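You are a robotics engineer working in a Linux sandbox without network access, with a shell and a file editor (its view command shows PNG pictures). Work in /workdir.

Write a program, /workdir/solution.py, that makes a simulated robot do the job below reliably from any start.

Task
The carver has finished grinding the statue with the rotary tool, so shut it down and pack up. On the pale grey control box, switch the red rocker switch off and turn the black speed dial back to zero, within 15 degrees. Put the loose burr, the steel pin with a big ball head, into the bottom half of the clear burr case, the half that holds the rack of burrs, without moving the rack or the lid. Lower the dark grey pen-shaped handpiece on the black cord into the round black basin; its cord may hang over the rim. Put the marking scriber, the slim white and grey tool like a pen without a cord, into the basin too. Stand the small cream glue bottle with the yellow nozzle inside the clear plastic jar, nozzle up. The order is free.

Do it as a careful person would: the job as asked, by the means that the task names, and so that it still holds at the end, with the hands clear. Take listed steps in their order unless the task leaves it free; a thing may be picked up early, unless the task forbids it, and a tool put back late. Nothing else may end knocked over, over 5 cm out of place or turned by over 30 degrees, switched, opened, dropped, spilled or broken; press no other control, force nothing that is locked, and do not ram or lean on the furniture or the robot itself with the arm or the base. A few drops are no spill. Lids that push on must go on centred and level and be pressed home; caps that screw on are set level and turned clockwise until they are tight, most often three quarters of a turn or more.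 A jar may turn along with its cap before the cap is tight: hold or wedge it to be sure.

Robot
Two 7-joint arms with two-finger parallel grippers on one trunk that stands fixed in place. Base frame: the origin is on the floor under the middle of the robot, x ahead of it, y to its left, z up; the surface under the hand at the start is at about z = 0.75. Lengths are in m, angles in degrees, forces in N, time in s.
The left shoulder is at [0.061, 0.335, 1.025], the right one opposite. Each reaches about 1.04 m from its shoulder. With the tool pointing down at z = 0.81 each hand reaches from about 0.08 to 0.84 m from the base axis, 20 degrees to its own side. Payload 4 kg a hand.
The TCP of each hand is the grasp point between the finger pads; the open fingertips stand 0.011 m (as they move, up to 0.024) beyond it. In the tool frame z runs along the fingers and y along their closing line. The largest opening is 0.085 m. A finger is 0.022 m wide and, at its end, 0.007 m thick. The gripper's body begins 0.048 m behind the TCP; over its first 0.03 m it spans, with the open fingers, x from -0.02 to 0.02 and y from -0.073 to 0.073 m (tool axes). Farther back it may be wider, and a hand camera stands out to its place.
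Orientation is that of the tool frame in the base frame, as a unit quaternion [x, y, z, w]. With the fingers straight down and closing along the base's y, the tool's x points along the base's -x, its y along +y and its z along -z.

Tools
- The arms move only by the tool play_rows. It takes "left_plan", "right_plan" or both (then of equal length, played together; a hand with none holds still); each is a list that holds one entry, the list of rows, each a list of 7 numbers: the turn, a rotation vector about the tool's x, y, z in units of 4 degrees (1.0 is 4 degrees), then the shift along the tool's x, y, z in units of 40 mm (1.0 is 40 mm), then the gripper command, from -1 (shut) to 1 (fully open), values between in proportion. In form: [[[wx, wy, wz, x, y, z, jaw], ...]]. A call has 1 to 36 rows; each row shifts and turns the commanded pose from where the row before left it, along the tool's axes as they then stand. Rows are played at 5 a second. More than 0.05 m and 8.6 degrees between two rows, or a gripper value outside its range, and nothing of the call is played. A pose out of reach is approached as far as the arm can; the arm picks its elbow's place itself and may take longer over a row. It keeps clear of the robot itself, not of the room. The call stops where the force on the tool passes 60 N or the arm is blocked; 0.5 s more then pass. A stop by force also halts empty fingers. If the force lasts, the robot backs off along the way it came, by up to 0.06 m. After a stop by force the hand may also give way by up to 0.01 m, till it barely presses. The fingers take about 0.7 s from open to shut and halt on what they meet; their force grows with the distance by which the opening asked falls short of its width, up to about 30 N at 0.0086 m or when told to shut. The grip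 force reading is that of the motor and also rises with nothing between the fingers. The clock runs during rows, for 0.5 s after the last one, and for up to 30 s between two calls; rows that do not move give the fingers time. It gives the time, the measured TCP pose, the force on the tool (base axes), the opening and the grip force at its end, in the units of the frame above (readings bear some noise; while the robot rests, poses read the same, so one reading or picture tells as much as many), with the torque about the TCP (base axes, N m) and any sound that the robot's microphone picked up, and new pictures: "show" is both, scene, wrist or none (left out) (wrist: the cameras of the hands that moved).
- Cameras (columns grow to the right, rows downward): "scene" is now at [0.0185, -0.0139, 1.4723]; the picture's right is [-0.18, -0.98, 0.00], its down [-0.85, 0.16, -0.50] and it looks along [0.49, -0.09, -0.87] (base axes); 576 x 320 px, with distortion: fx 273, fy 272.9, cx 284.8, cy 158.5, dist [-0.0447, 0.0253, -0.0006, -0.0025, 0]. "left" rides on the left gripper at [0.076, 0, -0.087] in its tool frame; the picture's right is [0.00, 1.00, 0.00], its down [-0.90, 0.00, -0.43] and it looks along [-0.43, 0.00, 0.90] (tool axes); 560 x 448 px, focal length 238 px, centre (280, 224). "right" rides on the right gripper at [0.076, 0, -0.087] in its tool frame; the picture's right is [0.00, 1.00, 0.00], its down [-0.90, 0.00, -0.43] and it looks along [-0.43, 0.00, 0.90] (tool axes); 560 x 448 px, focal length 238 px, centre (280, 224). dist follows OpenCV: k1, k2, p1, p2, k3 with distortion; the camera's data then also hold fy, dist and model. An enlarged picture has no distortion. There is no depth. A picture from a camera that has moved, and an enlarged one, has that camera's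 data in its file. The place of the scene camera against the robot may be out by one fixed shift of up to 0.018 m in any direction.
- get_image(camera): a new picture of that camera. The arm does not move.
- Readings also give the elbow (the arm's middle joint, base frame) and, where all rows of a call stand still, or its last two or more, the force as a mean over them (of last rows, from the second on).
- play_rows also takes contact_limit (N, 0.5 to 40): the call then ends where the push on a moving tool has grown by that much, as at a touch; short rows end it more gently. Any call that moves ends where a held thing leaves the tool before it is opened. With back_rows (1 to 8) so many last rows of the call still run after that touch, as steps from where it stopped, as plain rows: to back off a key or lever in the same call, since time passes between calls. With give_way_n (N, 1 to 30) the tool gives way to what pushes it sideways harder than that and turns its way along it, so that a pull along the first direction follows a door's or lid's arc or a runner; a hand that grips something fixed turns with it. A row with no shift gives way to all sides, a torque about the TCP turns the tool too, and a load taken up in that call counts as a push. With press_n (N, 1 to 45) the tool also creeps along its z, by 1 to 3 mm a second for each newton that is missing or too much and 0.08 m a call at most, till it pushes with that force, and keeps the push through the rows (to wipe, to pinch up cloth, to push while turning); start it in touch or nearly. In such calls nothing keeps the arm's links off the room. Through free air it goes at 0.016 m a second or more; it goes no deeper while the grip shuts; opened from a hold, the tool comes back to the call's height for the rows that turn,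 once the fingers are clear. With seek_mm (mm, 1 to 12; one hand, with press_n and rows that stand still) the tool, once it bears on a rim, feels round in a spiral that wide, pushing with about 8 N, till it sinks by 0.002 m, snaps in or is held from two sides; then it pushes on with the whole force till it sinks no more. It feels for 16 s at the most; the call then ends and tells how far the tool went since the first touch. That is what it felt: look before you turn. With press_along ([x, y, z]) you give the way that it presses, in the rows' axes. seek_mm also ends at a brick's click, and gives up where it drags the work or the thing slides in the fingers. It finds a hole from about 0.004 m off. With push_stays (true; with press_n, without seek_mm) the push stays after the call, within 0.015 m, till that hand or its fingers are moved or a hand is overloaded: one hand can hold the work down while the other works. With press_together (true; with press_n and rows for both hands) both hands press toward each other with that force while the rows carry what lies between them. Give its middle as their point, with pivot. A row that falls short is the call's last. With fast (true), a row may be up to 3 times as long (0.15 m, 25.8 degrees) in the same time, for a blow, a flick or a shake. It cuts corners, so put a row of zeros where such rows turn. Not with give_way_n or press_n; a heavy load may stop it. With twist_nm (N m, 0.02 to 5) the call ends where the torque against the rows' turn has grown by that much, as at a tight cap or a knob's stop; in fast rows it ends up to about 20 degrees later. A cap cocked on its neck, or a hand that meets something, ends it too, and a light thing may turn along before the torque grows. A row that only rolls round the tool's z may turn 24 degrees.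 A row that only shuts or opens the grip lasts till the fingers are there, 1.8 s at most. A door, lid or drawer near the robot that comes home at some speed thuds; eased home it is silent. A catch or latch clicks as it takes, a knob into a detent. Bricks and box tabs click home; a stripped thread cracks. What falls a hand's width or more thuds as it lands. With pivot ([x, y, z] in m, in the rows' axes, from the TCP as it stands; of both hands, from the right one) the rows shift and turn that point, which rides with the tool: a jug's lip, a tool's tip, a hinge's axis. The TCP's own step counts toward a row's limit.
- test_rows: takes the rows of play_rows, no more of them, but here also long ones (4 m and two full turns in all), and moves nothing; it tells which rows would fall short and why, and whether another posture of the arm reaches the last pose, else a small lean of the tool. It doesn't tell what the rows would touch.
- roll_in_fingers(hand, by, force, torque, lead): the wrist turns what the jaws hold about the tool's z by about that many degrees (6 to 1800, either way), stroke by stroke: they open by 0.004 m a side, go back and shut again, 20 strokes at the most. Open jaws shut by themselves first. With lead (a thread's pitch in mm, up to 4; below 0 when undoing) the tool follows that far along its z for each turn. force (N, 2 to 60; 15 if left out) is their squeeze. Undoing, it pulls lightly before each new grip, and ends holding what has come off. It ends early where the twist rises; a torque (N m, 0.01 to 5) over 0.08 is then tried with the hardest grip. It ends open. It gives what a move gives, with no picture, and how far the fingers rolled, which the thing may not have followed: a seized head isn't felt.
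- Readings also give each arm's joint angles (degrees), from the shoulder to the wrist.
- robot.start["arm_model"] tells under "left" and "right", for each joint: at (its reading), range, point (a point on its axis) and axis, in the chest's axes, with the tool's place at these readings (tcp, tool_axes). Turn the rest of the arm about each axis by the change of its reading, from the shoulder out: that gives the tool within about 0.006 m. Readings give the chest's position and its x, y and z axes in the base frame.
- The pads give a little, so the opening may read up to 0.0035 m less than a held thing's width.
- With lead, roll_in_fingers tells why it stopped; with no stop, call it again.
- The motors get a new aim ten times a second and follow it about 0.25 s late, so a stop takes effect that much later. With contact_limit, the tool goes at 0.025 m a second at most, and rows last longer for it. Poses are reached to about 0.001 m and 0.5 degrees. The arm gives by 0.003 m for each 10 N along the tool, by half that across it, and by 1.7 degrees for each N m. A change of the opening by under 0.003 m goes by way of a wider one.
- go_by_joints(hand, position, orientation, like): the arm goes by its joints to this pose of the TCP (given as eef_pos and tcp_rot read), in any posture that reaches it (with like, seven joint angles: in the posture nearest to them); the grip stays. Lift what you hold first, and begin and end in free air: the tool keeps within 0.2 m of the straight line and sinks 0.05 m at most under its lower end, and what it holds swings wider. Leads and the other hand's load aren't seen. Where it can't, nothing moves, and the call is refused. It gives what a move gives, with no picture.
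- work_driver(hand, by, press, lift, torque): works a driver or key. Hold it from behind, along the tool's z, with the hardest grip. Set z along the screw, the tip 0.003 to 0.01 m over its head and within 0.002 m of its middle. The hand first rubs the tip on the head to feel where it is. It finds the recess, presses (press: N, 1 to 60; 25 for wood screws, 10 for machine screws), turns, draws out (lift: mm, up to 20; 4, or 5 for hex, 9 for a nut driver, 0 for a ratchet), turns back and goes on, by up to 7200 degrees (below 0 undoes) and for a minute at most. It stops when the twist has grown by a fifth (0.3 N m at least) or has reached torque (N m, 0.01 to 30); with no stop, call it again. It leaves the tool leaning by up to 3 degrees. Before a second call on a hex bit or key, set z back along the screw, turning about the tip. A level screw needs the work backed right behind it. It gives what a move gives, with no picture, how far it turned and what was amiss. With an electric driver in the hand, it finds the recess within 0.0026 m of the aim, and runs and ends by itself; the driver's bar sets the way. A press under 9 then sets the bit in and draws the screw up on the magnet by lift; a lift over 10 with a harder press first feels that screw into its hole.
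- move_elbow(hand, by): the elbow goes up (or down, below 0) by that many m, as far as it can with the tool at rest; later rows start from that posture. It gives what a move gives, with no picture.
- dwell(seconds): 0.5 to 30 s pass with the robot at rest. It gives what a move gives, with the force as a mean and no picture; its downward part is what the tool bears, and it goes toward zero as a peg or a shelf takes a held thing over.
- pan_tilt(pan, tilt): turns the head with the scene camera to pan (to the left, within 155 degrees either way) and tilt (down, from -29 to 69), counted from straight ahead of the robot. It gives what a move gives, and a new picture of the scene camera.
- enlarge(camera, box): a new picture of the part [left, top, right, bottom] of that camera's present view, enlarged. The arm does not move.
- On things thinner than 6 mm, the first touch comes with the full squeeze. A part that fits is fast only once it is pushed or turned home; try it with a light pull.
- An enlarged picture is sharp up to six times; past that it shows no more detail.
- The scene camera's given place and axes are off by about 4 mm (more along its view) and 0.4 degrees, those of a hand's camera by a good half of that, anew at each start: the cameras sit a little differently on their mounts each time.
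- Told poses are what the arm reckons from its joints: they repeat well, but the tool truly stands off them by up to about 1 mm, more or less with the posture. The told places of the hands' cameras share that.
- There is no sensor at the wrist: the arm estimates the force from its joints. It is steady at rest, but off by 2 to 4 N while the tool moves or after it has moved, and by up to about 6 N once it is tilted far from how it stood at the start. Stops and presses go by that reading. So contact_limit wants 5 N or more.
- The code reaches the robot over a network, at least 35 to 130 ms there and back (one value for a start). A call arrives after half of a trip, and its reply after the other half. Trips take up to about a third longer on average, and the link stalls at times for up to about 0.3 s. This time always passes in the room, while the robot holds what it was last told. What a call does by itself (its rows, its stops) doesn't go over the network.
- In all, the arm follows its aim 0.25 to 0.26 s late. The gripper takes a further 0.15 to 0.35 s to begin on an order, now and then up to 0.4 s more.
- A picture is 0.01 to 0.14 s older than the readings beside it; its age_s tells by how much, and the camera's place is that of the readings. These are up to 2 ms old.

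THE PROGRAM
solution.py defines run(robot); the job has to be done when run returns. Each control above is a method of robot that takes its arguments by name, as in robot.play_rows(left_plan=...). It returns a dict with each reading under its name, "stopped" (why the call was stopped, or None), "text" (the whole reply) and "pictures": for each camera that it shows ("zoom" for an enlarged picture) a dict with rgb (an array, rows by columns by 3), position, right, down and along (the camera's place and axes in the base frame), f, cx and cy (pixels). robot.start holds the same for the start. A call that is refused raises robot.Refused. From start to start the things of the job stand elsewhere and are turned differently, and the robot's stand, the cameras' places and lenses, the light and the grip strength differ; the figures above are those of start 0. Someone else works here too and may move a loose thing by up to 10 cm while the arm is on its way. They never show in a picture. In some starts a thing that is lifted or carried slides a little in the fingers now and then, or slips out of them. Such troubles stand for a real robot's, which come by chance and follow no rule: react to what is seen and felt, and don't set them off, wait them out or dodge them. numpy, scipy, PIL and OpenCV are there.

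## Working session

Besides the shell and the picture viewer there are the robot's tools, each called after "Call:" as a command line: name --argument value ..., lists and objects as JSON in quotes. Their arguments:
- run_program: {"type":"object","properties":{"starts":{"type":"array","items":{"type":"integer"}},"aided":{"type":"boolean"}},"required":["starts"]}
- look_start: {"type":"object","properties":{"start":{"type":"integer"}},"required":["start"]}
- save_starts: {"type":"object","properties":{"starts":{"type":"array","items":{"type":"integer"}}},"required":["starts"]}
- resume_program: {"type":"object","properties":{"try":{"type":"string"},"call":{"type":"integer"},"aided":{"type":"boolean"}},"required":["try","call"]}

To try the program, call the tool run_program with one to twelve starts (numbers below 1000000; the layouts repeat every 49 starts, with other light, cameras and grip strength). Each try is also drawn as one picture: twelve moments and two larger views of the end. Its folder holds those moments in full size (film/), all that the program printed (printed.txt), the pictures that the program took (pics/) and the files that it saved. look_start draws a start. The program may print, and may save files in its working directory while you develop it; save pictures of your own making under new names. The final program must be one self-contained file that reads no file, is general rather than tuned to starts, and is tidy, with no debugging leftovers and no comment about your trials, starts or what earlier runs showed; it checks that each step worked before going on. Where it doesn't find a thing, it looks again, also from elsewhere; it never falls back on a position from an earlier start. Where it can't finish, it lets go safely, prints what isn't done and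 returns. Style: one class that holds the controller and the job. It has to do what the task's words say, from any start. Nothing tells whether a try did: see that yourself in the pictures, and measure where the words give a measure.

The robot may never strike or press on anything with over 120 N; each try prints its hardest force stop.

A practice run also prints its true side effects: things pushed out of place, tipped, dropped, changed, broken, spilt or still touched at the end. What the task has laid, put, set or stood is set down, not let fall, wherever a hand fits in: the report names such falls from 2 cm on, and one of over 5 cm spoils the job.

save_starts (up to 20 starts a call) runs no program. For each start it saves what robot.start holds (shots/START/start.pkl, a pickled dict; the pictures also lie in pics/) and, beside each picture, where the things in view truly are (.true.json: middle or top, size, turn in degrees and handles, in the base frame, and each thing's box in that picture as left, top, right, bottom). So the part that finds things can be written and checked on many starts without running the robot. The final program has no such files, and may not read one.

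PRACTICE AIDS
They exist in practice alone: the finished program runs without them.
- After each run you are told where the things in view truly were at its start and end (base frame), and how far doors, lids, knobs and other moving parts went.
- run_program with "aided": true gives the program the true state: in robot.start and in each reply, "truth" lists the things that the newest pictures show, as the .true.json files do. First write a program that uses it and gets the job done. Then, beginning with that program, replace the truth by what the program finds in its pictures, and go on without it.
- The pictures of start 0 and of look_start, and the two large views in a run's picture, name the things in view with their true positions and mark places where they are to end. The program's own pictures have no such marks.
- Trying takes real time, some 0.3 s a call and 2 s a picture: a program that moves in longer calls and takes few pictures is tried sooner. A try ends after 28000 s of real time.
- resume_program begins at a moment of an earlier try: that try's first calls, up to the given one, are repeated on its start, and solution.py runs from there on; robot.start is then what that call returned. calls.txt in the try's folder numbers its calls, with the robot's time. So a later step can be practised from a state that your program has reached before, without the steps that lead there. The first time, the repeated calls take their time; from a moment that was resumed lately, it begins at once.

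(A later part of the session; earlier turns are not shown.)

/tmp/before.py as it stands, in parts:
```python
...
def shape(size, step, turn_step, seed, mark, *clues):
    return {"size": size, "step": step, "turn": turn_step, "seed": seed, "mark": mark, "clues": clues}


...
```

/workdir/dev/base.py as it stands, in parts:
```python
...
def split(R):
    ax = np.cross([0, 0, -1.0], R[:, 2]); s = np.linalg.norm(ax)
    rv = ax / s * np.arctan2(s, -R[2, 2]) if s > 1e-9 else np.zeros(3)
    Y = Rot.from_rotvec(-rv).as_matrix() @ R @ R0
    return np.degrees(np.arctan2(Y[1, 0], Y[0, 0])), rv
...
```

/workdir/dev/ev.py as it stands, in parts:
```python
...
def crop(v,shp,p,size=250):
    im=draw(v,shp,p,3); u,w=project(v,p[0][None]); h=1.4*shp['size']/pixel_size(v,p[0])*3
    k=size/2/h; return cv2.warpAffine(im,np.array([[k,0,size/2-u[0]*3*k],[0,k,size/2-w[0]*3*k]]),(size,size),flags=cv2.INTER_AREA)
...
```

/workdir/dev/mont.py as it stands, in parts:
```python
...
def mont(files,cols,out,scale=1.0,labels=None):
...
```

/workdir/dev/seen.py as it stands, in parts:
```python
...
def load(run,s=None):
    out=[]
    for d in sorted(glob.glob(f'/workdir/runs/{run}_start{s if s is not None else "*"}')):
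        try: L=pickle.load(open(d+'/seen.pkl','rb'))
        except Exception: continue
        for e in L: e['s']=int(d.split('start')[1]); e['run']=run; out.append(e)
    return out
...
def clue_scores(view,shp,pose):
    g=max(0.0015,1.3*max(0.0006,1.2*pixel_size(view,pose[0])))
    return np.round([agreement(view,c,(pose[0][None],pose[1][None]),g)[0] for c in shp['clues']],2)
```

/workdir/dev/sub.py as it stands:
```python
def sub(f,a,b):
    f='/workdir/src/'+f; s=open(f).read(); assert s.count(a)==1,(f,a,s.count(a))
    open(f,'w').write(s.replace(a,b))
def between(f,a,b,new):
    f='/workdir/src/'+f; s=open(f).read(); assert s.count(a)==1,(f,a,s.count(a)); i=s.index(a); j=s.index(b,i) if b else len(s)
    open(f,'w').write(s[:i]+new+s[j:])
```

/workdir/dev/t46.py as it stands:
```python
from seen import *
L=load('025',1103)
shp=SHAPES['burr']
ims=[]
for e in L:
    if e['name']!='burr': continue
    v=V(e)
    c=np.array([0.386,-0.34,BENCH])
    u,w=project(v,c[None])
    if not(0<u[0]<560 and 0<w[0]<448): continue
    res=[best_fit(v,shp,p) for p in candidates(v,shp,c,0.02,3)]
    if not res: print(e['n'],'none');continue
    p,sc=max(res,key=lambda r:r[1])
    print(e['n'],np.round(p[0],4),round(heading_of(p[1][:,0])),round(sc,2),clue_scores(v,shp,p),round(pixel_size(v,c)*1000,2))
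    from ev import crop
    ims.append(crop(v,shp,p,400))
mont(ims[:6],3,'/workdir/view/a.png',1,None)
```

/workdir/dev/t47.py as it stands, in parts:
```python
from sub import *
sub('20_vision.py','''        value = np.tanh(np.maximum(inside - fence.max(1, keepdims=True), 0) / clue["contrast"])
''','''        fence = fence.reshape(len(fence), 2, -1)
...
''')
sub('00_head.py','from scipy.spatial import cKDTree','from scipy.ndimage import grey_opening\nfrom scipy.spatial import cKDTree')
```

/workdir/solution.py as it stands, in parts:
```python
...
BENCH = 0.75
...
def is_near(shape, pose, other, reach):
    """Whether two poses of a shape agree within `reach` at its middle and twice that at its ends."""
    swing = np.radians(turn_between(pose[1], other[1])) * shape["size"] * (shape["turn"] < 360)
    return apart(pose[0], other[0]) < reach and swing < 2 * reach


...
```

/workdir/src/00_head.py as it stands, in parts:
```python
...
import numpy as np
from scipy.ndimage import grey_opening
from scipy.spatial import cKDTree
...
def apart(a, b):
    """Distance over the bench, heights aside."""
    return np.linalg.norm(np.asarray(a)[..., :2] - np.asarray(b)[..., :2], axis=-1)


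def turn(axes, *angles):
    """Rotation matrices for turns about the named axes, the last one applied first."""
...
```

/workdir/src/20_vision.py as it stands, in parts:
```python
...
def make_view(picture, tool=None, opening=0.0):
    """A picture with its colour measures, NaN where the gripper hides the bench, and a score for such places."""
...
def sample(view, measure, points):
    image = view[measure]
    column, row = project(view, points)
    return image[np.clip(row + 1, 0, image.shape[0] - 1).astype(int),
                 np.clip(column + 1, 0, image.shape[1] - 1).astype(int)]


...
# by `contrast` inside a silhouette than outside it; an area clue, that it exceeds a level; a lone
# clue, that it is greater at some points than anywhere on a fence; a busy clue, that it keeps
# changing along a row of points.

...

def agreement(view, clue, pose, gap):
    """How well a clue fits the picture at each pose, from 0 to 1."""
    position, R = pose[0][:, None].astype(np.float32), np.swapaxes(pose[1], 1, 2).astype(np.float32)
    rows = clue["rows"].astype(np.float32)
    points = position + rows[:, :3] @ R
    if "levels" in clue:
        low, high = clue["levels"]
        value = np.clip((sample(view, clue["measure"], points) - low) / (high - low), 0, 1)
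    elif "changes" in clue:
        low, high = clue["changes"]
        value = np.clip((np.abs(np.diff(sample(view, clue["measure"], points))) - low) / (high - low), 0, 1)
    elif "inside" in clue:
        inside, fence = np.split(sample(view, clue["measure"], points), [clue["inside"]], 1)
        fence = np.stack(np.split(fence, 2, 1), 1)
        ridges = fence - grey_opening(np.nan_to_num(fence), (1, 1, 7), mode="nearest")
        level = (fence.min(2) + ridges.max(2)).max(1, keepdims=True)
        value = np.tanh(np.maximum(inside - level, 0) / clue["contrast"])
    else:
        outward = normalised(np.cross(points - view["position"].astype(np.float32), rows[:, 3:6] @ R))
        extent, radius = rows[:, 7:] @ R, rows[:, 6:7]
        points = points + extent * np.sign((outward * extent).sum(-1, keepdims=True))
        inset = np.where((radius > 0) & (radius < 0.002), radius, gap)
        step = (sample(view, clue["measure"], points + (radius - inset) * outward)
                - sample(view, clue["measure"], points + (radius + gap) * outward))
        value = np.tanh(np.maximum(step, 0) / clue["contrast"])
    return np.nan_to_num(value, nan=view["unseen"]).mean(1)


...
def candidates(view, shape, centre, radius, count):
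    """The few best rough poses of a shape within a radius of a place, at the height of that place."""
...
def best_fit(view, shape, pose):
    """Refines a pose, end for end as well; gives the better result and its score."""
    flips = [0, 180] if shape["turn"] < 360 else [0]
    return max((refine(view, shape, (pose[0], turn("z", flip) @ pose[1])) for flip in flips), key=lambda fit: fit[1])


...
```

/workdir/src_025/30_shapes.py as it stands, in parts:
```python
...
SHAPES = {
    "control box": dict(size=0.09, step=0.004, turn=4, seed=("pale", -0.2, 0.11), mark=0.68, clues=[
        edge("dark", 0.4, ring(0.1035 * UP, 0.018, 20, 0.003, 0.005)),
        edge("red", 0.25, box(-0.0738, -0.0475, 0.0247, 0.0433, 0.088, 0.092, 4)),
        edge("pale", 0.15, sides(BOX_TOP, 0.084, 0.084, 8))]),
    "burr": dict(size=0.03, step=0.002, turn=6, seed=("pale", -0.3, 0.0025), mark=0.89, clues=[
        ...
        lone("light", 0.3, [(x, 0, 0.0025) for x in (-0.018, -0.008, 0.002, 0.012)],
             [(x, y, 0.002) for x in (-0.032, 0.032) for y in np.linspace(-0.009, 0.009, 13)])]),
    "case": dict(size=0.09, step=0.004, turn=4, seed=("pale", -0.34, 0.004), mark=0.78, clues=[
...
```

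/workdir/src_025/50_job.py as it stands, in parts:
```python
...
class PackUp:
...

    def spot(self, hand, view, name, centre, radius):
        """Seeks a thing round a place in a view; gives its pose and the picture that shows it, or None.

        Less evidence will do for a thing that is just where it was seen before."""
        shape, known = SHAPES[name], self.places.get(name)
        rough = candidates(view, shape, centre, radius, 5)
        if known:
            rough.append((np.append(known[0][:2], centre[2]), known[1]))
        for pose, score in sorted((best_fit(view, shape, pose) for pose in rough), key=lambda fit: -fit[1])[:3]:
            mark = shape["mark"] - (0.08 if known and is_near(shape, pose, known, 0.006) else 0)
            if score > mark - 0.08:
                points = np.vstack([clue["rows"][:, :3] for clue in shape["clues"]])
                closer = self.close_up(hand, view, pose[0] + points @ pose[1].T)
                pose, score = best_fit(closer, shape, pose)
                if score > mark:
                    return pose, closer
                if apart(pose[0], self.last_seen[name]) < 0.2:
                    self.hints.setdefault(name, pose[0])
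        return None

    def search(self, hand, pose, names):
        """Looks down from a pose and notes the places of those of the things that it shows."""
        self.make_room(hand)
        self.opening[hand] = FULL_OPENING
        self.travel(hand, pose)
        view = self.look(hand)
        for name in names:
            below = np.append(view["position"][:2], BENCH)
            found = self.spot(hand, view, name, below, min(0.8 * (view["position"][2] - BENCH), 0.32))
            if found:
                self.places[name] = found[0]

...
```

View /workdir/view/a.png

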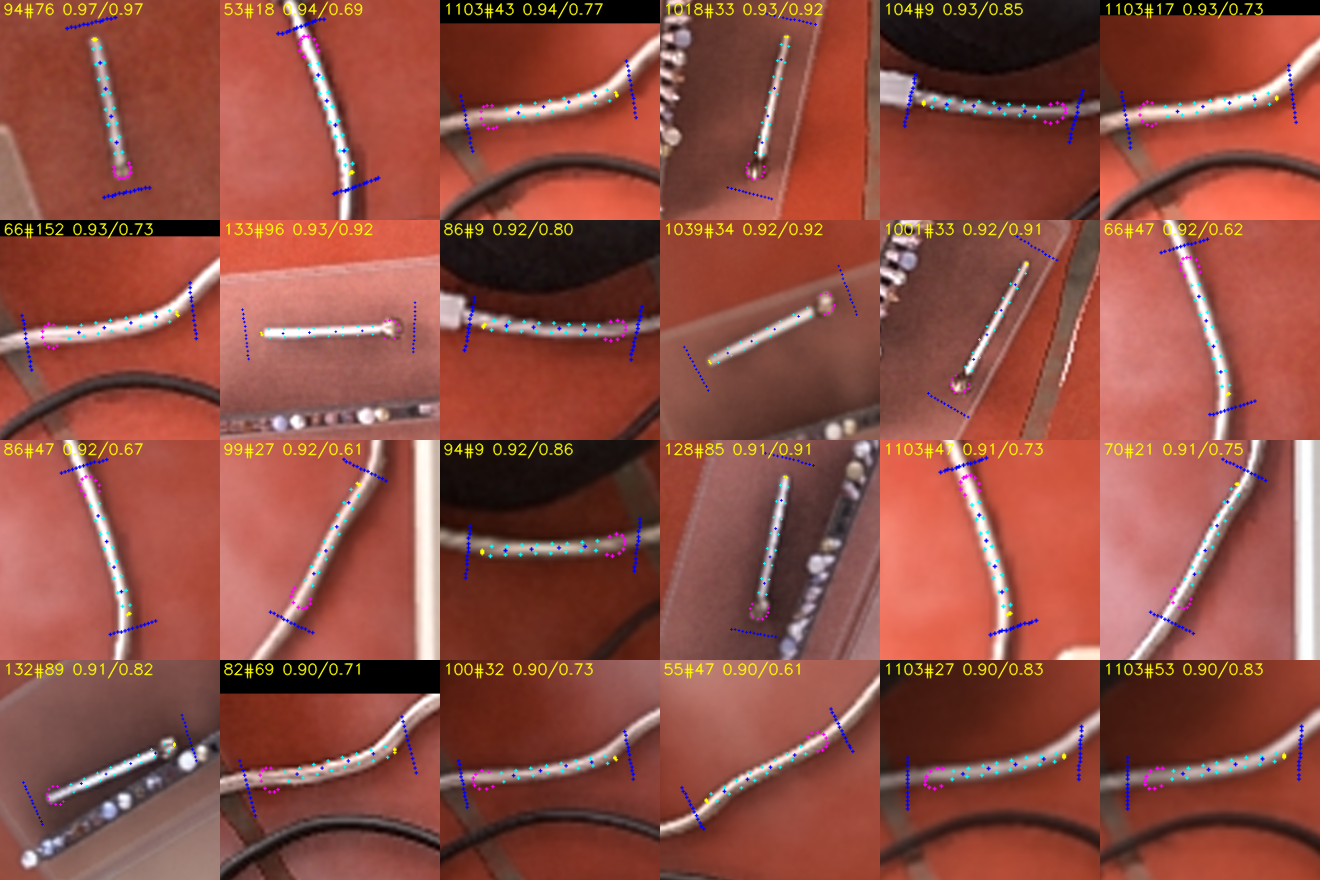

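```bash
cd /workdir/dev; python - <<'E'
from sub import *
between('20_vision.py','    elif "inside" in clue:','    else:\n        outward','''    elif "inside" in clue:
        inside, fences = np.split(sample(view, clue["measure"], points), [clue["inside"]], 1)
        fences = np.stack(np.split(fences, 2, 1), 1)
        ridges = fences - grey_opening(np.nan_to_num(fences), (1, 1, 9), mode="nearest")
        level = (fences[..., 7:-7].min(2) + ridges[..., 7:-7].max(2)).max(1, keepdims=True)
        value = np.tanh(np.maximum(inside - level, 0) / clue["contrast"])
''')
sub('30_shapes.py','np.linspace(-0.009, 0.009, 13)','np.linspace(-0.0195, 0.0195, 27)')
E
sed -n '/elif "inside"/,/outward = /p' ../src/20_vision.py
cat > t50.py <<'E'
from seen import *
from multiprocessing import Pool
from ev import crop
P,R=pickle.load(open('/tmp/ev2.pkl','rb'))
shp=SHAPES['burr']
def job(i):
    v=make_view(P[i][2],P[i][3],P[i][4]); t=f=(0,None)
    if R[i][1][1][1] is not None and R[i][1][0]: p,sc=best_fit(v,shp,R[i][1][1][1]); t=(sc,p)
    q=R[i][1][2][1]
    if q is not None and R[i][1][2][0]>.75 and not (P[i][7] is not None and apart(q[0],P[i][7][0])<.06):
        res=[best_fit(v,shp,p) for p in candidates(v,shp,q[0],0.06,4)+[q]]
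        res=[r for r in res if apart(r[0][0],P[i][5])>.03]
        if res: p,sc=max(res,key=lambda r:r[1]); f=(sc,p)
    return t,f
with Pool(2) as pool: S=pool.map(job,range(len(P)),4)
T=sorted((s[0][0],P[i][0],P[i][1],R[i][0][1][0]) for i,s in enumerate(S) if s[0][0]>0); print([(round(float(a),2),b,c,round(float(d),2)) for a,b,c,d in T[:10]])
F=sorted(range(len(R)),key=lambda i:-S[i][1][0])[:18]
ims=[];lab=[]
for i in F:
    v=make_view(P[i][2],P[i][3],P[i][4]); sc,p=S[i][1]
    ims.append(crop(v,shp,p,220)); lab.append(f"{P[i][0][9:]}#{P[i][1]} {sc:.2f}/{R[i][0][2][0]:.2f}"); print(lab[-1],clue_scores(v,shp,p),np.round(p[0],3))
mont(ims,6,'/workdir/view/a.png',1,lab)
E
export OMP_NUM_THREADS=1 OPENBLAS_NUM_THREADS=1; python t46.py; time python t50.py
```

```text
    elif "inside" in clue:
        inside, fences = np.split(sample(view, clue["measure"], points), [clue["inside"]], 1)
        fences = np.stack(np.split(fences, 2, 1), 1)
        ridges = fences - grey_opening(np.nan_to_num(fences), (1, 1, 9), mode="nearest")
        level = (fences[..., 7:-7].min(2) + ridges[..., 7:-7].max(2)).max(1, keepdims=True)
        value = np.tanh(np.maximum(inside - level, 0) / clue["contrast"])
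    else:
        outward = normalised(np.cross(points - view["position"].astype(np.float32), rows[:, 3:6] @ R))
8 [ 0.3842 -0.3418  0.75  ] 6 0.94 [0.88 0.97 0.98 0.9  0.98] 1.56
13 [ 0.3872 -0.341   0.75  ] 5 0.95 [0.91 0.97 0.97 0.93 0.98] 1.56
15 [ 0.3865 -0.3413  0.75  ] 4 0.89 [0.86 0.95 0.93 0.73 0.97] 1.6
17 [ 0.3855 -0.3407  0.75  ] 0 0.44 [0.5  0.54 0.68 0.3  0.3 ] 1.8
19 [ 0.3865 -0.3408  0.75  ] 6 0.9 [0.86 0.94 0.97 0.79 0.95] 1.53
21 none
24 [ 0.3837 -0.3417  0.75  ] 6 0.93 [0.88 0.92 0.97 0.89 0.99] 1.66
39 [ 0.3865 -0.3413  0.75  ] 5 0.94 [0.89 0.97 0.98 0.88 0.98] 1.56
41 [ 0.3855 -0.3398  0.75  ] 5 0.88 [0.84 0.92 0.92 0.75 0.97] 1.6
43 [ 0.3807 -0.3435  0.75  ] -166 0.46 [0.48 0.51 0.3  0.92 0.3 ] 1.8
45 [ 0.3863 -0.3392  0.75  ] 5 0.9 [0.86 0.95 0.95 0.8  0.96] 1.54
47 none
50 [ 0.386  -0.3392  0.75  ] 4 0.93 [0.89 0.94 0.98 0.87 0.99] 1.65
[(0.84, '022_start980', 14, 0.83), (0.85, '025_start980', 8, 0.84), (0.88, '025_start1103', 41, 0.0), (0.88, '022_start982', 8, 0.88), (0.89, '013_start101', 60, 0.88), (0.9, '022_start1009', 8, 0.89), (0.9, '011_start55', 14, 0.9), (0.91, '013_start104', 14, 0.91), (0.92, '011_start82', 66, 0.92), (0.94, '012_start94', 8, 0.94)]
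94#76 0.97/0.97 [0.95 0.96 0.95 0.98 0.99] [ 0.371 -0.254  0.75 ]
53#18 0.94/0.69 [0.97 0.98 0.87 0.97 0.91] [ 0.942 -0.196  0.75 ]
86#9 0.93/0.80 [0.98 0.97 0.86 0.94 0.91] [ 0.747 -0.02   0.75 ]
104#9 0.93/0.85 [0.98 0.98 0.87 0.95 0.88] [ 0.748 -0.02   0.75 ]
1103#43 0.93/0.77 [0.95 0.96 0.87 0.93 0.91] [ 0.759 -0.057  0.75 ]
1103#47 0.92/0.73 [0.93 0.97 0.84 0.96 0.9 ] [ 0.935 -0.195  0.75 ]
66#47 0.92/0.62 [0.95 0.96 0.85 0.94 0.91] [ 0.937 -0.246  0.75 ]
86#47 0.92/0.67 [0.94 0.95 0.87 0.93 0.91] [ 0.939 -0.245  0.75 ]
94#9 0.91/0.86 [0.96 0.9  0.83 0.93 0.96] [0.75  0.019 0.75 ]
99#27 0.91/0.61 [0.94 0.91 0.86 0.88 0.98] [ 0.856 -0.181  0.75 ]
70#21 0.91/0.75 [0.93 0.94 0.81 0.9  0.98] [ 0.858 -0.178  0.75 ]
1103#17 0.91/0.73 [0.92 0.93 0.89 0.92 0.88] [ 0.758 -0.055  0.75 ]
130#64 0.91/0.68 [0.8  0.99 0.78 0.98 0.99] [ 0.53  -0.285  0.75 ]
55#47 0.90/0.61 [0.91 0.88 0.85 0.95 0.92] [ 0.791 -0.175  0.75 ]
82#69 0.90/0.71 [0.91 0.88 0.86 0.99 0.88] [ 0.76  -0.012  0.75 ]
70#33 0.90/0.64 [0.93 0.95 0.87 0.85 0.91] [ 0.941 -0.195  0.75 ]
100#32 0.90/0.73 [0.9  0.89 0.81 0.99 0.9 ] [ 0.759 -0.111  0.75 ]
129#18 0.89/0.81 [0.92 0.93 0.86 0.84 0.91] [ 0.901 -0.177  0.75 ]
real	0m19.882s
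user	0m37.156s
sys	0m0.913s
```

View /workdir/view/a.png

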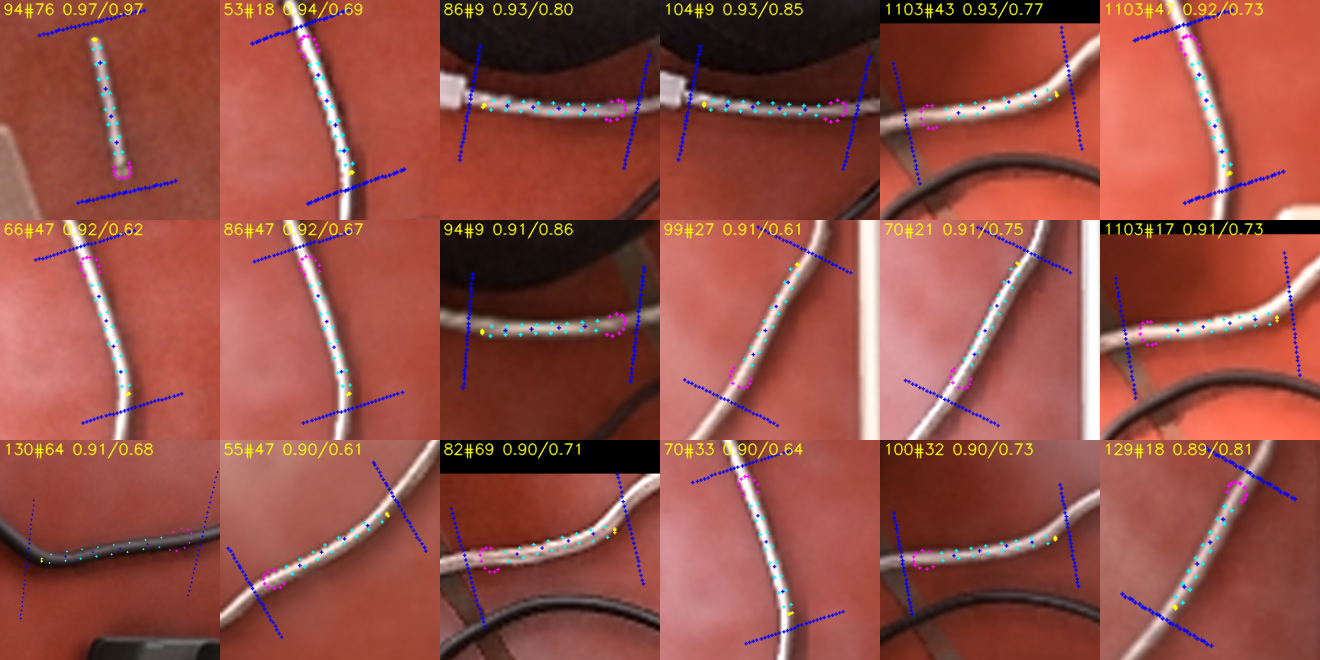

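```bash
cd /workdir/dev; python - <<'E'
from sub import *
between('20_vision.py','    elif "inside" in clue:','    else:\n        outward','''    elif "inside" in clue:
        inside, fences = np.split(sample(view, clue["measure"], points), [clue["inside"]], 1)
        fences = np.stack(np.split(fences, 2, 1), 1)
        broad = fences - grey_opening(np.nan_to_num(fences), (1, 1, 9), mode="nearest") < 0.12
        lines = np.where(broad, fences[..., 7:-7].min(2, keepdims=True), fences)[..., 7:-7]
        value = np.tanh(np.maximum(inside - lines.max((1, 2))[:, None], 0) / clue["contrast"])
''')
E
export OMP_NUM_THREADS=1 OPENBLAS_NUM_THREADS=1; python t46.py; time python t50.py
```

```text
8 [ 0.3842 -0.3418  0.75  ] 6 0.94 [0.88 0.97 0.98 0.9  0.98] 1.56
13 [ 0.3872 -0.341   0.75  ] 5 0.95 [0.91 0.97 0.97 0.93 0.98] 1.56
15 [ 0.3865 -0.3413  0.75  ] 4 0.89 [0.86 0.95 0.93 0.73 0.97] 1.6
17 [ 0.3855 -0.3407  0.75  ] 0 0.44 [0.5  0.54 0.68 0.3  0.3 ] 1.8
19 [ 0.3865 -0.3408  0.75  ] 6 0.9 [0.86 0.94 0.97 0.79 0.96] 1.53
21 none
24 [ 0.3837 -0.3417  0.75  ] 6 0.93 [0.88 0.92 0.97 0.89 0.99] 1.66
39 [ 0.3865 -0.3413  0.75  ] 5 0.94 [0.89 0.97 0.98 0.88 0.98] 1.56
41 [ 0.3855 -0.3398  0.75  ] 5 0.88 [0.84 0.92 0.92 0.75 0.97] 1.6
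43 [ 0.3807 -0.3435  0.75  ] -166 0.46 [0.48 0.51 0.3  0.92 0.3 ] 1.8
45 [ 0.3863 -0.3392  0.75  ] 5 0.9 [0.86 0.95 0.95 0.8  0.97] 1.54
47 none
50 [ 0.386  -0.3392  0.75  ] 4 0.93 [0.89 0.94 0.98 0.87 0.99] 1.65
[(0.84, '022_start980', 14, 0.83), (0.85, '025_start980', 8, 0.84), (0.88, '025_start1103', 41, 0.0), (0.88, '022_start982', 8, 0.88), (0.89, '013_start101', 60, 0.88), (0.9, '022_start1009', 8, 0.89), (0.9, '011_start55', 14, 0.9), (0.91, '013_start104', 14, 0.91), (0.92, '011_start82', 66, 0.92), (0.94, '012_start94', 8, 0.94)]
94#76 0.97/0.97 [0.95 0.96 0.95 0.98 1.  ] [ 0.371 -0.254  0.75 ]
94#9 0.86/0.86 [0.96 0.9  0.83 0.89 0.76] [0.75  0.019 0.75 ]
1103#59 0.86/0.86 [0.79 0.74 0.87 0.98 0.94] [0.751 0.061 0.75 ]
104#9 0.85/0.85 [0.78 0.74 0.88 0.99 0.86] [0.75  0.008 0.75 ]
1088#8 0.83/0.70 [0.64 0.77 0.82 0.96 1.  ] [ 0.48  -0.166  0.75 ]
1103#11 0.82/0.73 [0.59 0.89 0.78 0.89 1.  ] [ 0.18  -0.278  0.75 ]
1103#64 0.82/0.71 [0.66 0.94 0.64 0.93 1.  ] [ 0.179 -0.265  0.75 ]
1103#13 0.80/0.73 [0.58 0.67 0.92 0.9  0.99] [ 0.481 -0.221  0.75 ]
86#9 0.80/0.80 [0.72 0.68 0.89 0.96 0.79] [0.75  0.017 0.75 ]
66#163 0.80/0.80 [0.76 0.72 0.89 0.99 0.68] [0.749 0.009 0.75 ]
1103#45 0.80/0.77 [0.78 0.84 0.63 0.9  0.87] [ 0.308 -0.706  0.75 ]
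53#8 0.79/0.64 [0.6  0.8  0.81 0.8  1.  ] [ 0.48  -0.224  0.75 ]
82#66 0.78/0.67 [0.52 0.94 0.68 0.89 0.99] [ 0.533 -0.184  0.75 ]
133#15 0.77/0.60 [0.53 0.84 0.71 0.85 0.99] [ 0.484 -0.172  0.75 ]
980#14 0.77/0.73 [0.84 0.75 0.68 0.89 0.7 ] [ 0.241 -0.272  0.75 ]
1002#16 0.76/0.73 [0.82 0.88 0.52 0.73 0.93] [ 0.182 -0.064  0.75 ]
15#8 0.76/0.64 [0.69 0.79 0.72 0.66 0.99] [ 0.482 -0.218  0.75 ]
66#152 0.76/0.73 [0.94 0.95 0.89 0.9  0.36] [ 0.756 -0.106  0.75 ]
real	0m18.649s
user	0m34.475s
sys	0m0.984s
```

View /workdir/view/a.png

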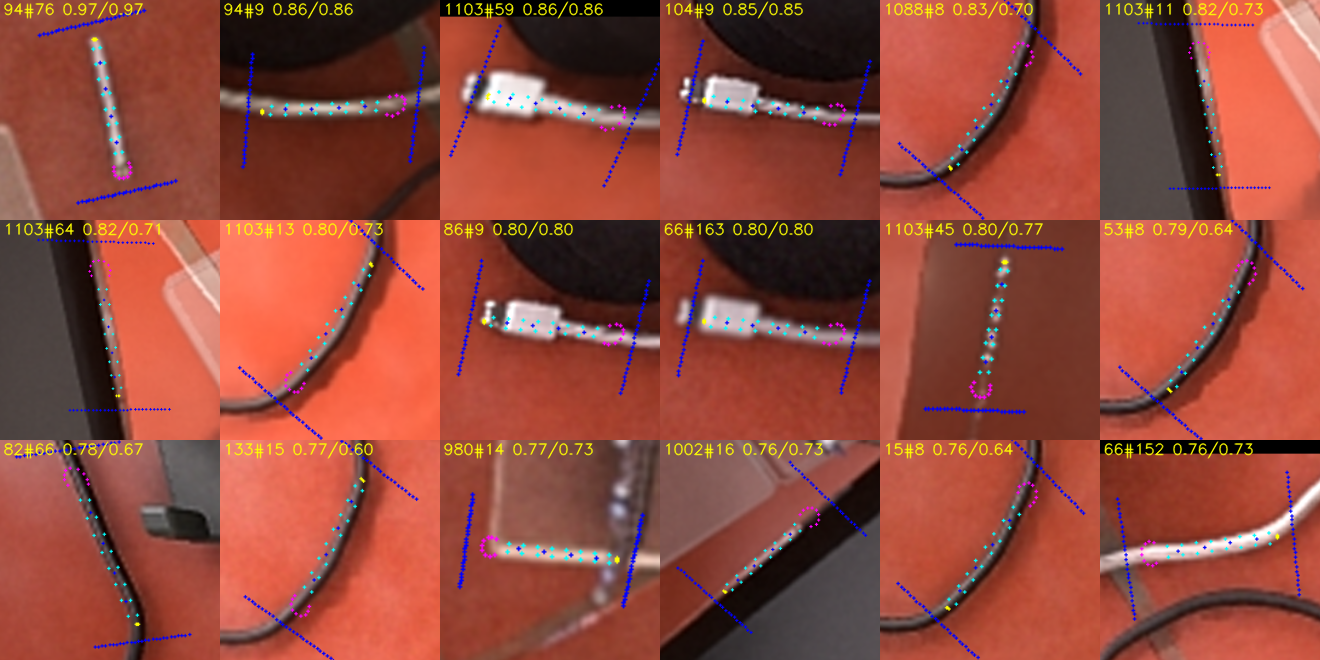

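```bash
cd /workdir/dev; python - <<'E'
from sub import *
between('20_vision.py','    elif "inside" in clue:','    else:\n        outward','''    elif "inside" in clue:
        inside, fences = np.split(sample(view, clue["measure"], points), [clue["inside"]], 1)
        value = np.tanh(np.maximum(inside - fence_level(fences)[:, None], 0) / clue["contrast"])
''')
sub('20_vision.py','def agreement(','''def fence_level(samples):
    """The highest level of any thin line that crosses the middle of either fence, or else of the ground there."""
    fences = np.stack(np.split(samples, 2, 1), 1)
    no_ridges, no_grooves = (smooth(np.nan_to_num(fences), (1, 1, 9), mode="nearest")[..., 7:-7]
                             for smooth in (grey_opening, grey_closing))
    fences = fences[..., 7:-7]
    return np.where(fences - no_ridges < 0.12, no_grooves.min(2, keepdims=True), fences).max((1, 2))


def agreement(''')
sub('00_head.py','import grey_opening','import grey_closing, grey_opening')
sub('20_vision.py','''# clue, that it is greater at some points than anywhere on a fence; a busy clue, that it keeps
# changing along a row of points.''','''# clue, that it is greater at some points than on any line that runs on through one of two fences;
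# a busy clue, that it keeps changing along a row of points.''')
E
cat >> t50.py <<'E'
Ti=sorted([i for i in range(len(S)) if S[i][0][0]>0],key=lambda i:S[i][0][0])[:6]
ims=ims[:6];lab=lab[:6]
for i in Ti:
    v=make_view(P[i][2],P[i][3],P[i][4]); sc,p=S[i][0]
    ims.append(crop(v,shp,p,220)); lab.append(f"T{P[i][0][9:]}#{P[i][1]} {sc:.2f}"); print(lab[-1],clue_scores(v,shp,p))
for i in range(len(R)):
    if R[i][1][0] and R[i][1][1][0]==0 and P[i][1]<15:
        v=make_view(P[i][2],P[i][3],P[i][4]); p,sc=max((best_fit(v,shp,(P[i][5],turn('z',h))) for h in range(0,180,6)),key=lambda r:r[1])
        ims.append(crop(v,shp,p,220)); lab.append(f"T0 {P[i][0][9:]}#{P[i][1]} {sc:.2f}"); print(lab[-1],clue_scores(v,shp,p))
mont(ims,6,'/workdir/view/a.png',1,lab)
E
export OMP_NUM_THREADS=1 OPENBLAS_NUM_THREADS=1; python t46.py | head -3; time python t50.py
```

```text
8 [ 0.3842 -0.3418  0.75  ] 6 0.94 [0.88 0.97 0.98 0.9  0.98] 1.56
13 [ 0.3872 -0.341   0.75  ] 5 0.95 [0.91 0.97 0.97 0.93 0.98] 1.56
15 [ 0.3865 -0.3413  0.75  ] 4 0.88 [0.86 0.95 0.93 0.73 0.97] 1.6
[(0.84, '022_start980', 14, 0.83), (0.85, '025_start980', 8, 0.84), (0.88, '022_start982', 8, 0.88), (0.88, '025_start1103', 41, 0.0), (0.89, '013_start101', 60, 0.88), (0.9, '022_start1009', 8, 0.89), (0.9, '011_start55', 14, 0.9), (0.91, '013_start104', 14, 0.91), (0.92, '011_start82', 66, 0.92), (0.94, '012_start94', 8, 0.94)]
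94#76 0.97/0.97 [0.95 0.96 0.95 0.98 0.99] [ 0.371 -0.254  0.75 ]
94#9 0.86/0.86 [0.96 0.9  0.83 0.89 0.76] [0.75  0.019 0.75 ]
1103#59 0.86/0.86 [0.79 0.74 0.87 0.98 0.94] [0.751 0.061 0.75 ]
104#9 0.85/0.85 [0.78 0.74 0.88 0.99 0.86] [0.75  0.008 0.75 ]
1103#64 0.82/0.71 [0.66 0.94 0.66 0.93 0.98] [ 0.179 -0.265  0.75 ]
1103#11 0.81/0.73 [0.59 0.87 0.8  0.89 0.95] [ 0.18  -0.278  0.75 ]
86#9 0.80/0.80 [0.72 0.68 0.89 0.96 0.79] [0.75  0.017 0.75 ]
66#163 0.80/0.80 [0.76 0.72 0.89 0.99 0.68] [0.749 0.009 0.75 ]
1103#45 0.80/0.77 [0.78 0.84 0.63 0.9  0.87] [ 0.308 -0.706  0.75 ]
980#14 0.77/0.73 [0.84 0.75 0.68 0.89 0.7 ] [ 0.241 -0.272  0.75 ]
1002#16 0.76/0.73 [0.82 0.88 0.52 0.73 0.93] [ 0.182 -0.064  0.75 ]
66#152 0.76/0.73 [0.94 0.95 0.89 0.9  0.36] [ 0.756 -0.106  0.75 ]
82#62 0.76/0.68 [0.7  0.73 0.86 0.68 0.84] [ 0.458 -0.113  0.75 ]
1019#8 0.75/0.54 [0.96 0.7  0.65 0.84 0.64] [0.454 0.099 0.75 ]
1103#43 0.74/0.77 [0.98 0.99 0.58 0.54 0.72] [ 0.759 -0.061  0.75 ]
980#4 0.74/0.66 [0.73 0.7  0.45 0.97 0.96] [0.429 0.25  0.75 ]
82#69 0.73/0.71 [0.91 0.87 0.86 0.99 0.32] [ 0.76  -0.012  0.75 ]
55#47 0.72/0.61 [0.97 0.94 0.69 0.57 0.55] [ 0.76  -0.117  0.75 ]
T980#14 0.84 [0.87 0.88 0.67 0.84 0.95]
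T980#8 0.85 [0.87 0.89 0.75 0.87 0.86]
T982#8 0.88 [0.93 0.9  0.9  0.74 0.96]
T1103#41 0.88 [0.85 0.94 0.92 0.75 0.96]
T101#60 0.89 [0.89 0.94 0.97 0.76 0.9 ]
T1009#8 0.90 [0.88 0.91 0.83 0.9  0.98]
T0 15#12 1.00 [0.99 1.   0.99 1.   1.  ]
T0 1044#12 0.99 [0.99 1.   0.99 1.   0.99]
T0 1093#12 0.98 [0.96 0.98 0.99 0.99 0.99]
real	0m25.952s
user	0m42.020s
sys	0m1.114s
```

View /workdir/view/a.png

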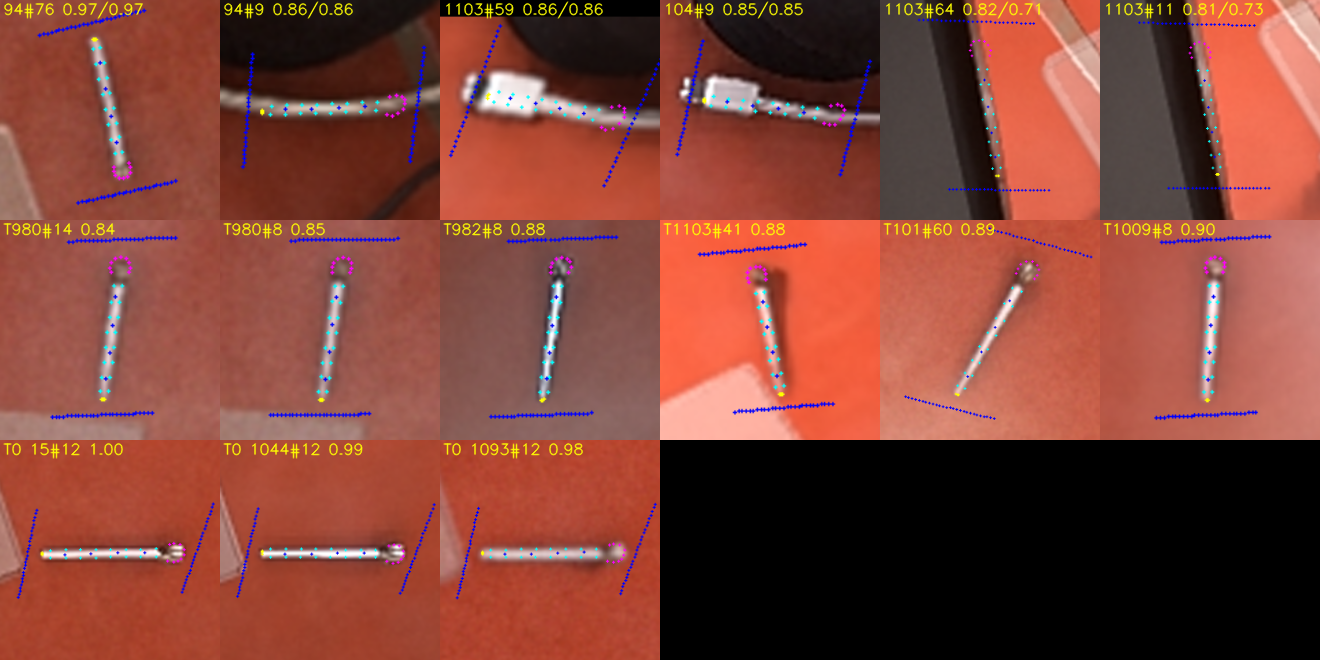

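```bash
cd /workdir; grep -h "SPOT burr" runs/01[1-8]*/log.txt runs/02*/log.txt | grep -v NONE | sed 's/.*z\([01]\.[0-9]*\)[*]*\].*/\1/' | grep -E '^[01]' | sort | uniq -c | head -20; echo; grep "SPOT burr" runs/01[1-8]*/log.txt runs/02*/log.txt | grep NONE | grep z0 | cut -c1-150 | head -40; grep -h "SPOT burr" runs/02[25]_start98[02]/log.txt
```

```text
      1 0.81
      1 0.85
      1 0.86
      3 0.88
      1 0.89
      7 0.90
      9 0.91
      6 0.92
     14 0.93
      7 0.94
     14 0.95
      7 0.96
     10 0.97
     26 0.98
    108 0.99
     65 1.00

runs/011_start66/log.txt:  SPOT burr #71 [0.88 0.60 0.54 0.56 0.58 z0.86] NONE cal [-0.4, -2.0, -1.5]
runs/011_start66/log.txt:  SPOT burr #96 [0.83 0.57 0.59 0.63 0.55 z0.83] NONE cal [-0.4, -2.0, -1.5]
runs/011_start66/log.txt:  SPOT burr #121 [0.84 0.58 0.57 0.59 0.66 z0.85] NONE cal [-0.4, -2.0, -1.5]
runs/011_start66/log.txt:  SPOT burr #146 [0.82 0.59 0.58 0.46 0.47 z0.83] NONE cal [-0.4, -2.0, -1.5]
runs/011_start66/log.txt:  SPOT burr #171 [0.87 0.65 0.55 0.52 0.61 z0.86] NONE cal [-0.4, -2.0, -1.5]
runs/011_start94/log.txt:  SPOT burr #117 [0.81 0.71 0.69 0.66 0.63 z0.58] NONE cal [-4.4, 0.0, 3.0]
runs/011_start94/log.txt:  SPOT burr #126 [0.88 0.83 0.71 0.59 0.57 z0.53 z0.66] NONE cal [0.8, 2.0, 0.0]
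runs/011_start94/log.txt:  SPOT burr #151 [0.87 0.68 0.64 0.64 0.56 z0.59] NONE cal [0.8, 2.0, 0.0]
runs/011_start94/log.txt:  SPOT burr #200 [0.82 0.68 0.67 0.61 0.56 z0.65] NONE cal [0.4, 1.6, -1.5]
runs/012_start0/log.txt:  SPOT burr #33 [z0.81 z0.63 z0.61 z0.56 z0.52 z0.02 z0.81] NONE cal [-1.2, -1.2, 0.0]
runs/012_start15/log.txt:  SPOT burr #33 [z0.87 z0.65 z0.56 z0.66 z0.48 z0.08 z0.87] NONE cal [0.8, -0.4, -1.5]
runs/012_start65/log.txt:  SPOT burr #31 [z0.72 z0.61 z0.59 z0.57 z0.60 z0.20] NONE cal [-0.8, -1.6, 0.0]
runs/012_start94/log.txt:  SPOT burr #32 [z0.85 z0.69 z0.57 z0.50 z0.57 z0.48 z0.83] NONE cal [-2.0, -2.0, 1.5]
runs/013_start104/log.txt:  SPOT burr #90 [z0.81 z0.76 z0.65 z0.66 z0.60 z0.76 z0.80 z0.76 z0.76] NONE cal [-0.4, -2.4, -1.5]
runs/013_start98/log.txt:  SPOT burr #81 [z0.88 z0.65 z0.62 z0.55 z0.53 z0.86 z0.88 z0.87] NONE cal [-0.4, 0.0, 0.0]
runs/015_start0/log.txt:  SPOT burr #36 [z0.63 z0.52 z0.55 z0.55 z0.49] NONE cal [-0.8, -1.2, 0.0]
runs/015_start15/log.txt:  SPOT burr #36 [z0.67 z0.60 z0.59 z0.59 z0.53] NONE cal [1.2, -0.8, 0.0]
runs/015_start15/log.txt:  SPOT burr #62 [z0.89 z0.62 z0.69 z0.50 z0.52 z0.09 z0.89] NONE cal [0.4, -0.4, -1.5]
runs/015_start4/log.txt:  SPOT burr #37 [z0.59 z0.49 z0.46 z0.50 z0.48] NONE cal [-4.4, -2.0, -1.5]
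runs/015_start4/log.txt:  SPOT burr #58 [z0.86 z0.59 z0.62 z0.50 z0.53 z0.03 z0.86] NONE cal [-2.0, -2.0, 3.0]
runs/015_start40/log.txt:  SPOT burr #37 [z0.50 z0.51 z0.54 z0.42 z0.60] NONE cal [0.0, -1.2, 0.0]
runs/015_start40/log.txt:  SPOT burr #61 [z0.79 z0.57 z0.65 z0.52 z0.44 z0.21] NONE cal [0.0, -1.2, 0.0]
runs/015_start45/log.txt:  SPOT burr #37 [z0.71 z0.73 z0.62 z0.62 z0.71] NONE cal [0.0, 0.8, -4.5]
runs/015_start45/log.txt:  SPOT burr #67 [z0.80 z0.68 z0.70 z0.60 z0.52 z0.04] NONE cal [0.0, 0.8, -4.5]
runs/015_start52/log.txt:  SPOT burr #37 [z0.63 z0.49 z0.53 z0.55 z0.35] NONE cal [-2.0, 0.0, 3.0]
runs/015_start52/log.txt:  SPOT burr #44 [0.94 0.57 0.46 0.44 0.41 0.94 z0.84 z0.84] NONE cal [-2.4, 0.4, 1.5]
runs/015_start52/log.txt:  SPOT burr #48 [0.96 0.61 0.39 0.39 0.37 0.96 z0.88 z0.88] NONE cal [-2.4, 0.4, 1.5]
runs/015_start52/log.txt:  SPOT burr #52 [0.96 0.56 0.45 0.50 0.37 0.96 z0.89 z0.88] NONE cal [-2.4, 0.4, 1.5]
runs/015_start55/log.txt:  SPOT burr #40 [z0.76 z0.62 z0.70 z0.56 z0.59] NONE cal [-2.4, -4.0, -1.5]
runs/015_start61/log.txt:  SPOT burr #37 [z0.73 z0.67 z0.69 z0.58 z0.49] NONE cal [2.8, 0.4, 1.5]
runs/016_start111/log.txt:  SPOT burr #94 [z0.71 z0.77 z0.70 z0.65 z0.53 z0.70] NONE cal [-2.4, -1.6, 3.0]
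runs/016_start113/log.txt:  SPOT burr #97 [z0.78 z0.68 z0.59 z0.53 z0.45 z0.80 z0.80 z0.78] NONE cal [2.8, 0.0, 3.0]
runs/016_start114/log.txt:  SPOT burr #83 [z0.72 z0.56 z0.65 z0.64 z0.58 z0.54] NONE cal [-2.4, 1.6, 4.5]
runs/016_start115/log.txt:  SPOT burr #83 [z0.72 z0.66 z0.67 z0.78 z0.48 z0.08] NONE cal [-0.8, 0.0, -1.5]
runs/017_start120/log.txt:  SPOT burr #87 [z0.85 z0.56 z0.73 z0.61 z0.56 z0.05 z0.85] NONE cal [1.2, -1.6, 0.0]
runs/017_start122/log.txt:  SPOT burr #111 [z0.86 z0.56 z0.69 z0.54 z0.47 z0.05 z0.86] NONE cal [0.4, -0.8, -1.5]
runs/017_start123/log.txt:  SPOT burr #68 [0.77 0.77 z0.78 z0.78] NONE cal [1.2, -1.2, 1.5]
runs/017_start123/log.txt:  SPOT burr #72 [0.78 0.78 z0.78 z0.78] NONE cal [1.2, -1.2, 1.5]
runs/017_start123/log.txt:  SPOT burr #88 [z0.82 z0.65 z0.53 z0.58 z0.50 z0.02 z0.82] NONE cal [-0.4, -0.8, 0.0]
runs/017_start127/log.txt:  SPOT burr #85 [z0.86 z0.71 z0.60 z0.69 z0.53 z0.86 z0.86 z0.86] NONE cal [2.8, -4.0, 4.5]
  SPOT burr #8 [0.77 0.81 0.66 0.55 0.57] NONE cal [0.0, 0.0, 0.0]
  SPOT burr #14 [0.83 0.73 0.69 0.63 0.56 z0.90] at [0.3821, -0.3873, 0.75] h1 cal [0.0, 0.0, 0.0]
  SPOT burr #17 [0.93 0.60 0.52 0.63 0.45 0.93 z0.95] at [0.3844, -0.3898, 0.75] h1 cal [-0.4, 0.0, 0.0]
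  SPOT burr #34 [z0.78 z0.65 z0.64 z0.61 z0.60 z0.59] NONE cal [-0.4, -0.4, 0.0]
  SPOT burr #9 [0.88 0.64 0.58 0.64 0.60 z0.98] at [0.387, -0.3892, 0.75] h2 cal [0.0, 0.0, 0.0]
  SPOT burr #15 [0.98 0.63 0.60 0.43 0.51 0.98 z1.00] at [0.388, -0.3877, 0.75] h2 cal [-3.2, 1.6, -1.5]
  SPOT burr #33 [z0.91 z0.78 z0.66 z0.39 z0.59 z0.37 z0.91] at [0.3135, -0.2526, 0.754] h82 cal [-3.2, 0.8, -3.0]
  SPOT burr #9 [0.84 0.67 0.65 0.71 0.70 z0.89] NONE cal [0.0, 0.0, 0.0]
  SPOT burr #15 [0.97 0.62 0.67 0.66 0.71 z0.99] at [0.3833, -0.3912, 0.75] h1 cal [0.8, 0.0, -1.5]
  SPOT burr #18 [0.94 0.61 0.66 0.47 0.48 0.94 z0.97] at [0.3843, -0.3909, 0.75] h1 cal [0.8, 0.0, -1.5]
  SPOT burr #35 [z0.87 z0.72 z0.56 z0.59 z0.54 z0.20 z0.87] NONE cal [-0.8, 0.0, 0.0]
```

```bash
cd /workdir/dev; python - <<'E'
from sub import *
sub('50_job.py','def spot(self, hand, view, name, centre, radius):','def spot(self, hand, view, name, centre, radius, lenience=0.0):')
sub('50_job.py','mark = shape["mark"] - (0.08 if known and is_near(shape, pose, known, 0.006) else 0)','mark = shape["mark"] - (0.08 if known and is_near(shape, pose, known, 0.006) else lenience)')
sub('50_job.py','''        for name in names:
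            below = np.append(view["position"][:2], BENCH)
            found = self.spot(hand, view, name, below, min(0.8 * (view["position"][2] - BENCH), 0.32))
''','''        below, radius = np.append(view["position"][:2], BENCH), min(0.8 * (view["position"][2] - BENCH), 0.32)
        for name in names:
            found = self.spot(hand, view, name, below, radius, lenience=0.04 * self.vain_searches)
''')
E
cd ..; cat dev/only_burr.py; dev/build.sh dev dev/only_burr.py; python -c "import ast;ast.parse(open('/workdir/solution.py').read())"
```

```text
def _only(s):
    s.search("left", (np.array(LOOKOUTS[2][1]), leaning(180)), ["basin"])
    s.search("right", (np.array(LOOKOUTS[0][1]), leaning(180)), ["case", "burr"])
    print("burr", s.see_to(functools.partial(s.is_stowed, "burr"), functools.partial(s.stow, "burr")))
    for hand in SHOULDER: s.attempt(functools.partial(s.park, hand))
PackUp.run = _only
1384 lines
```

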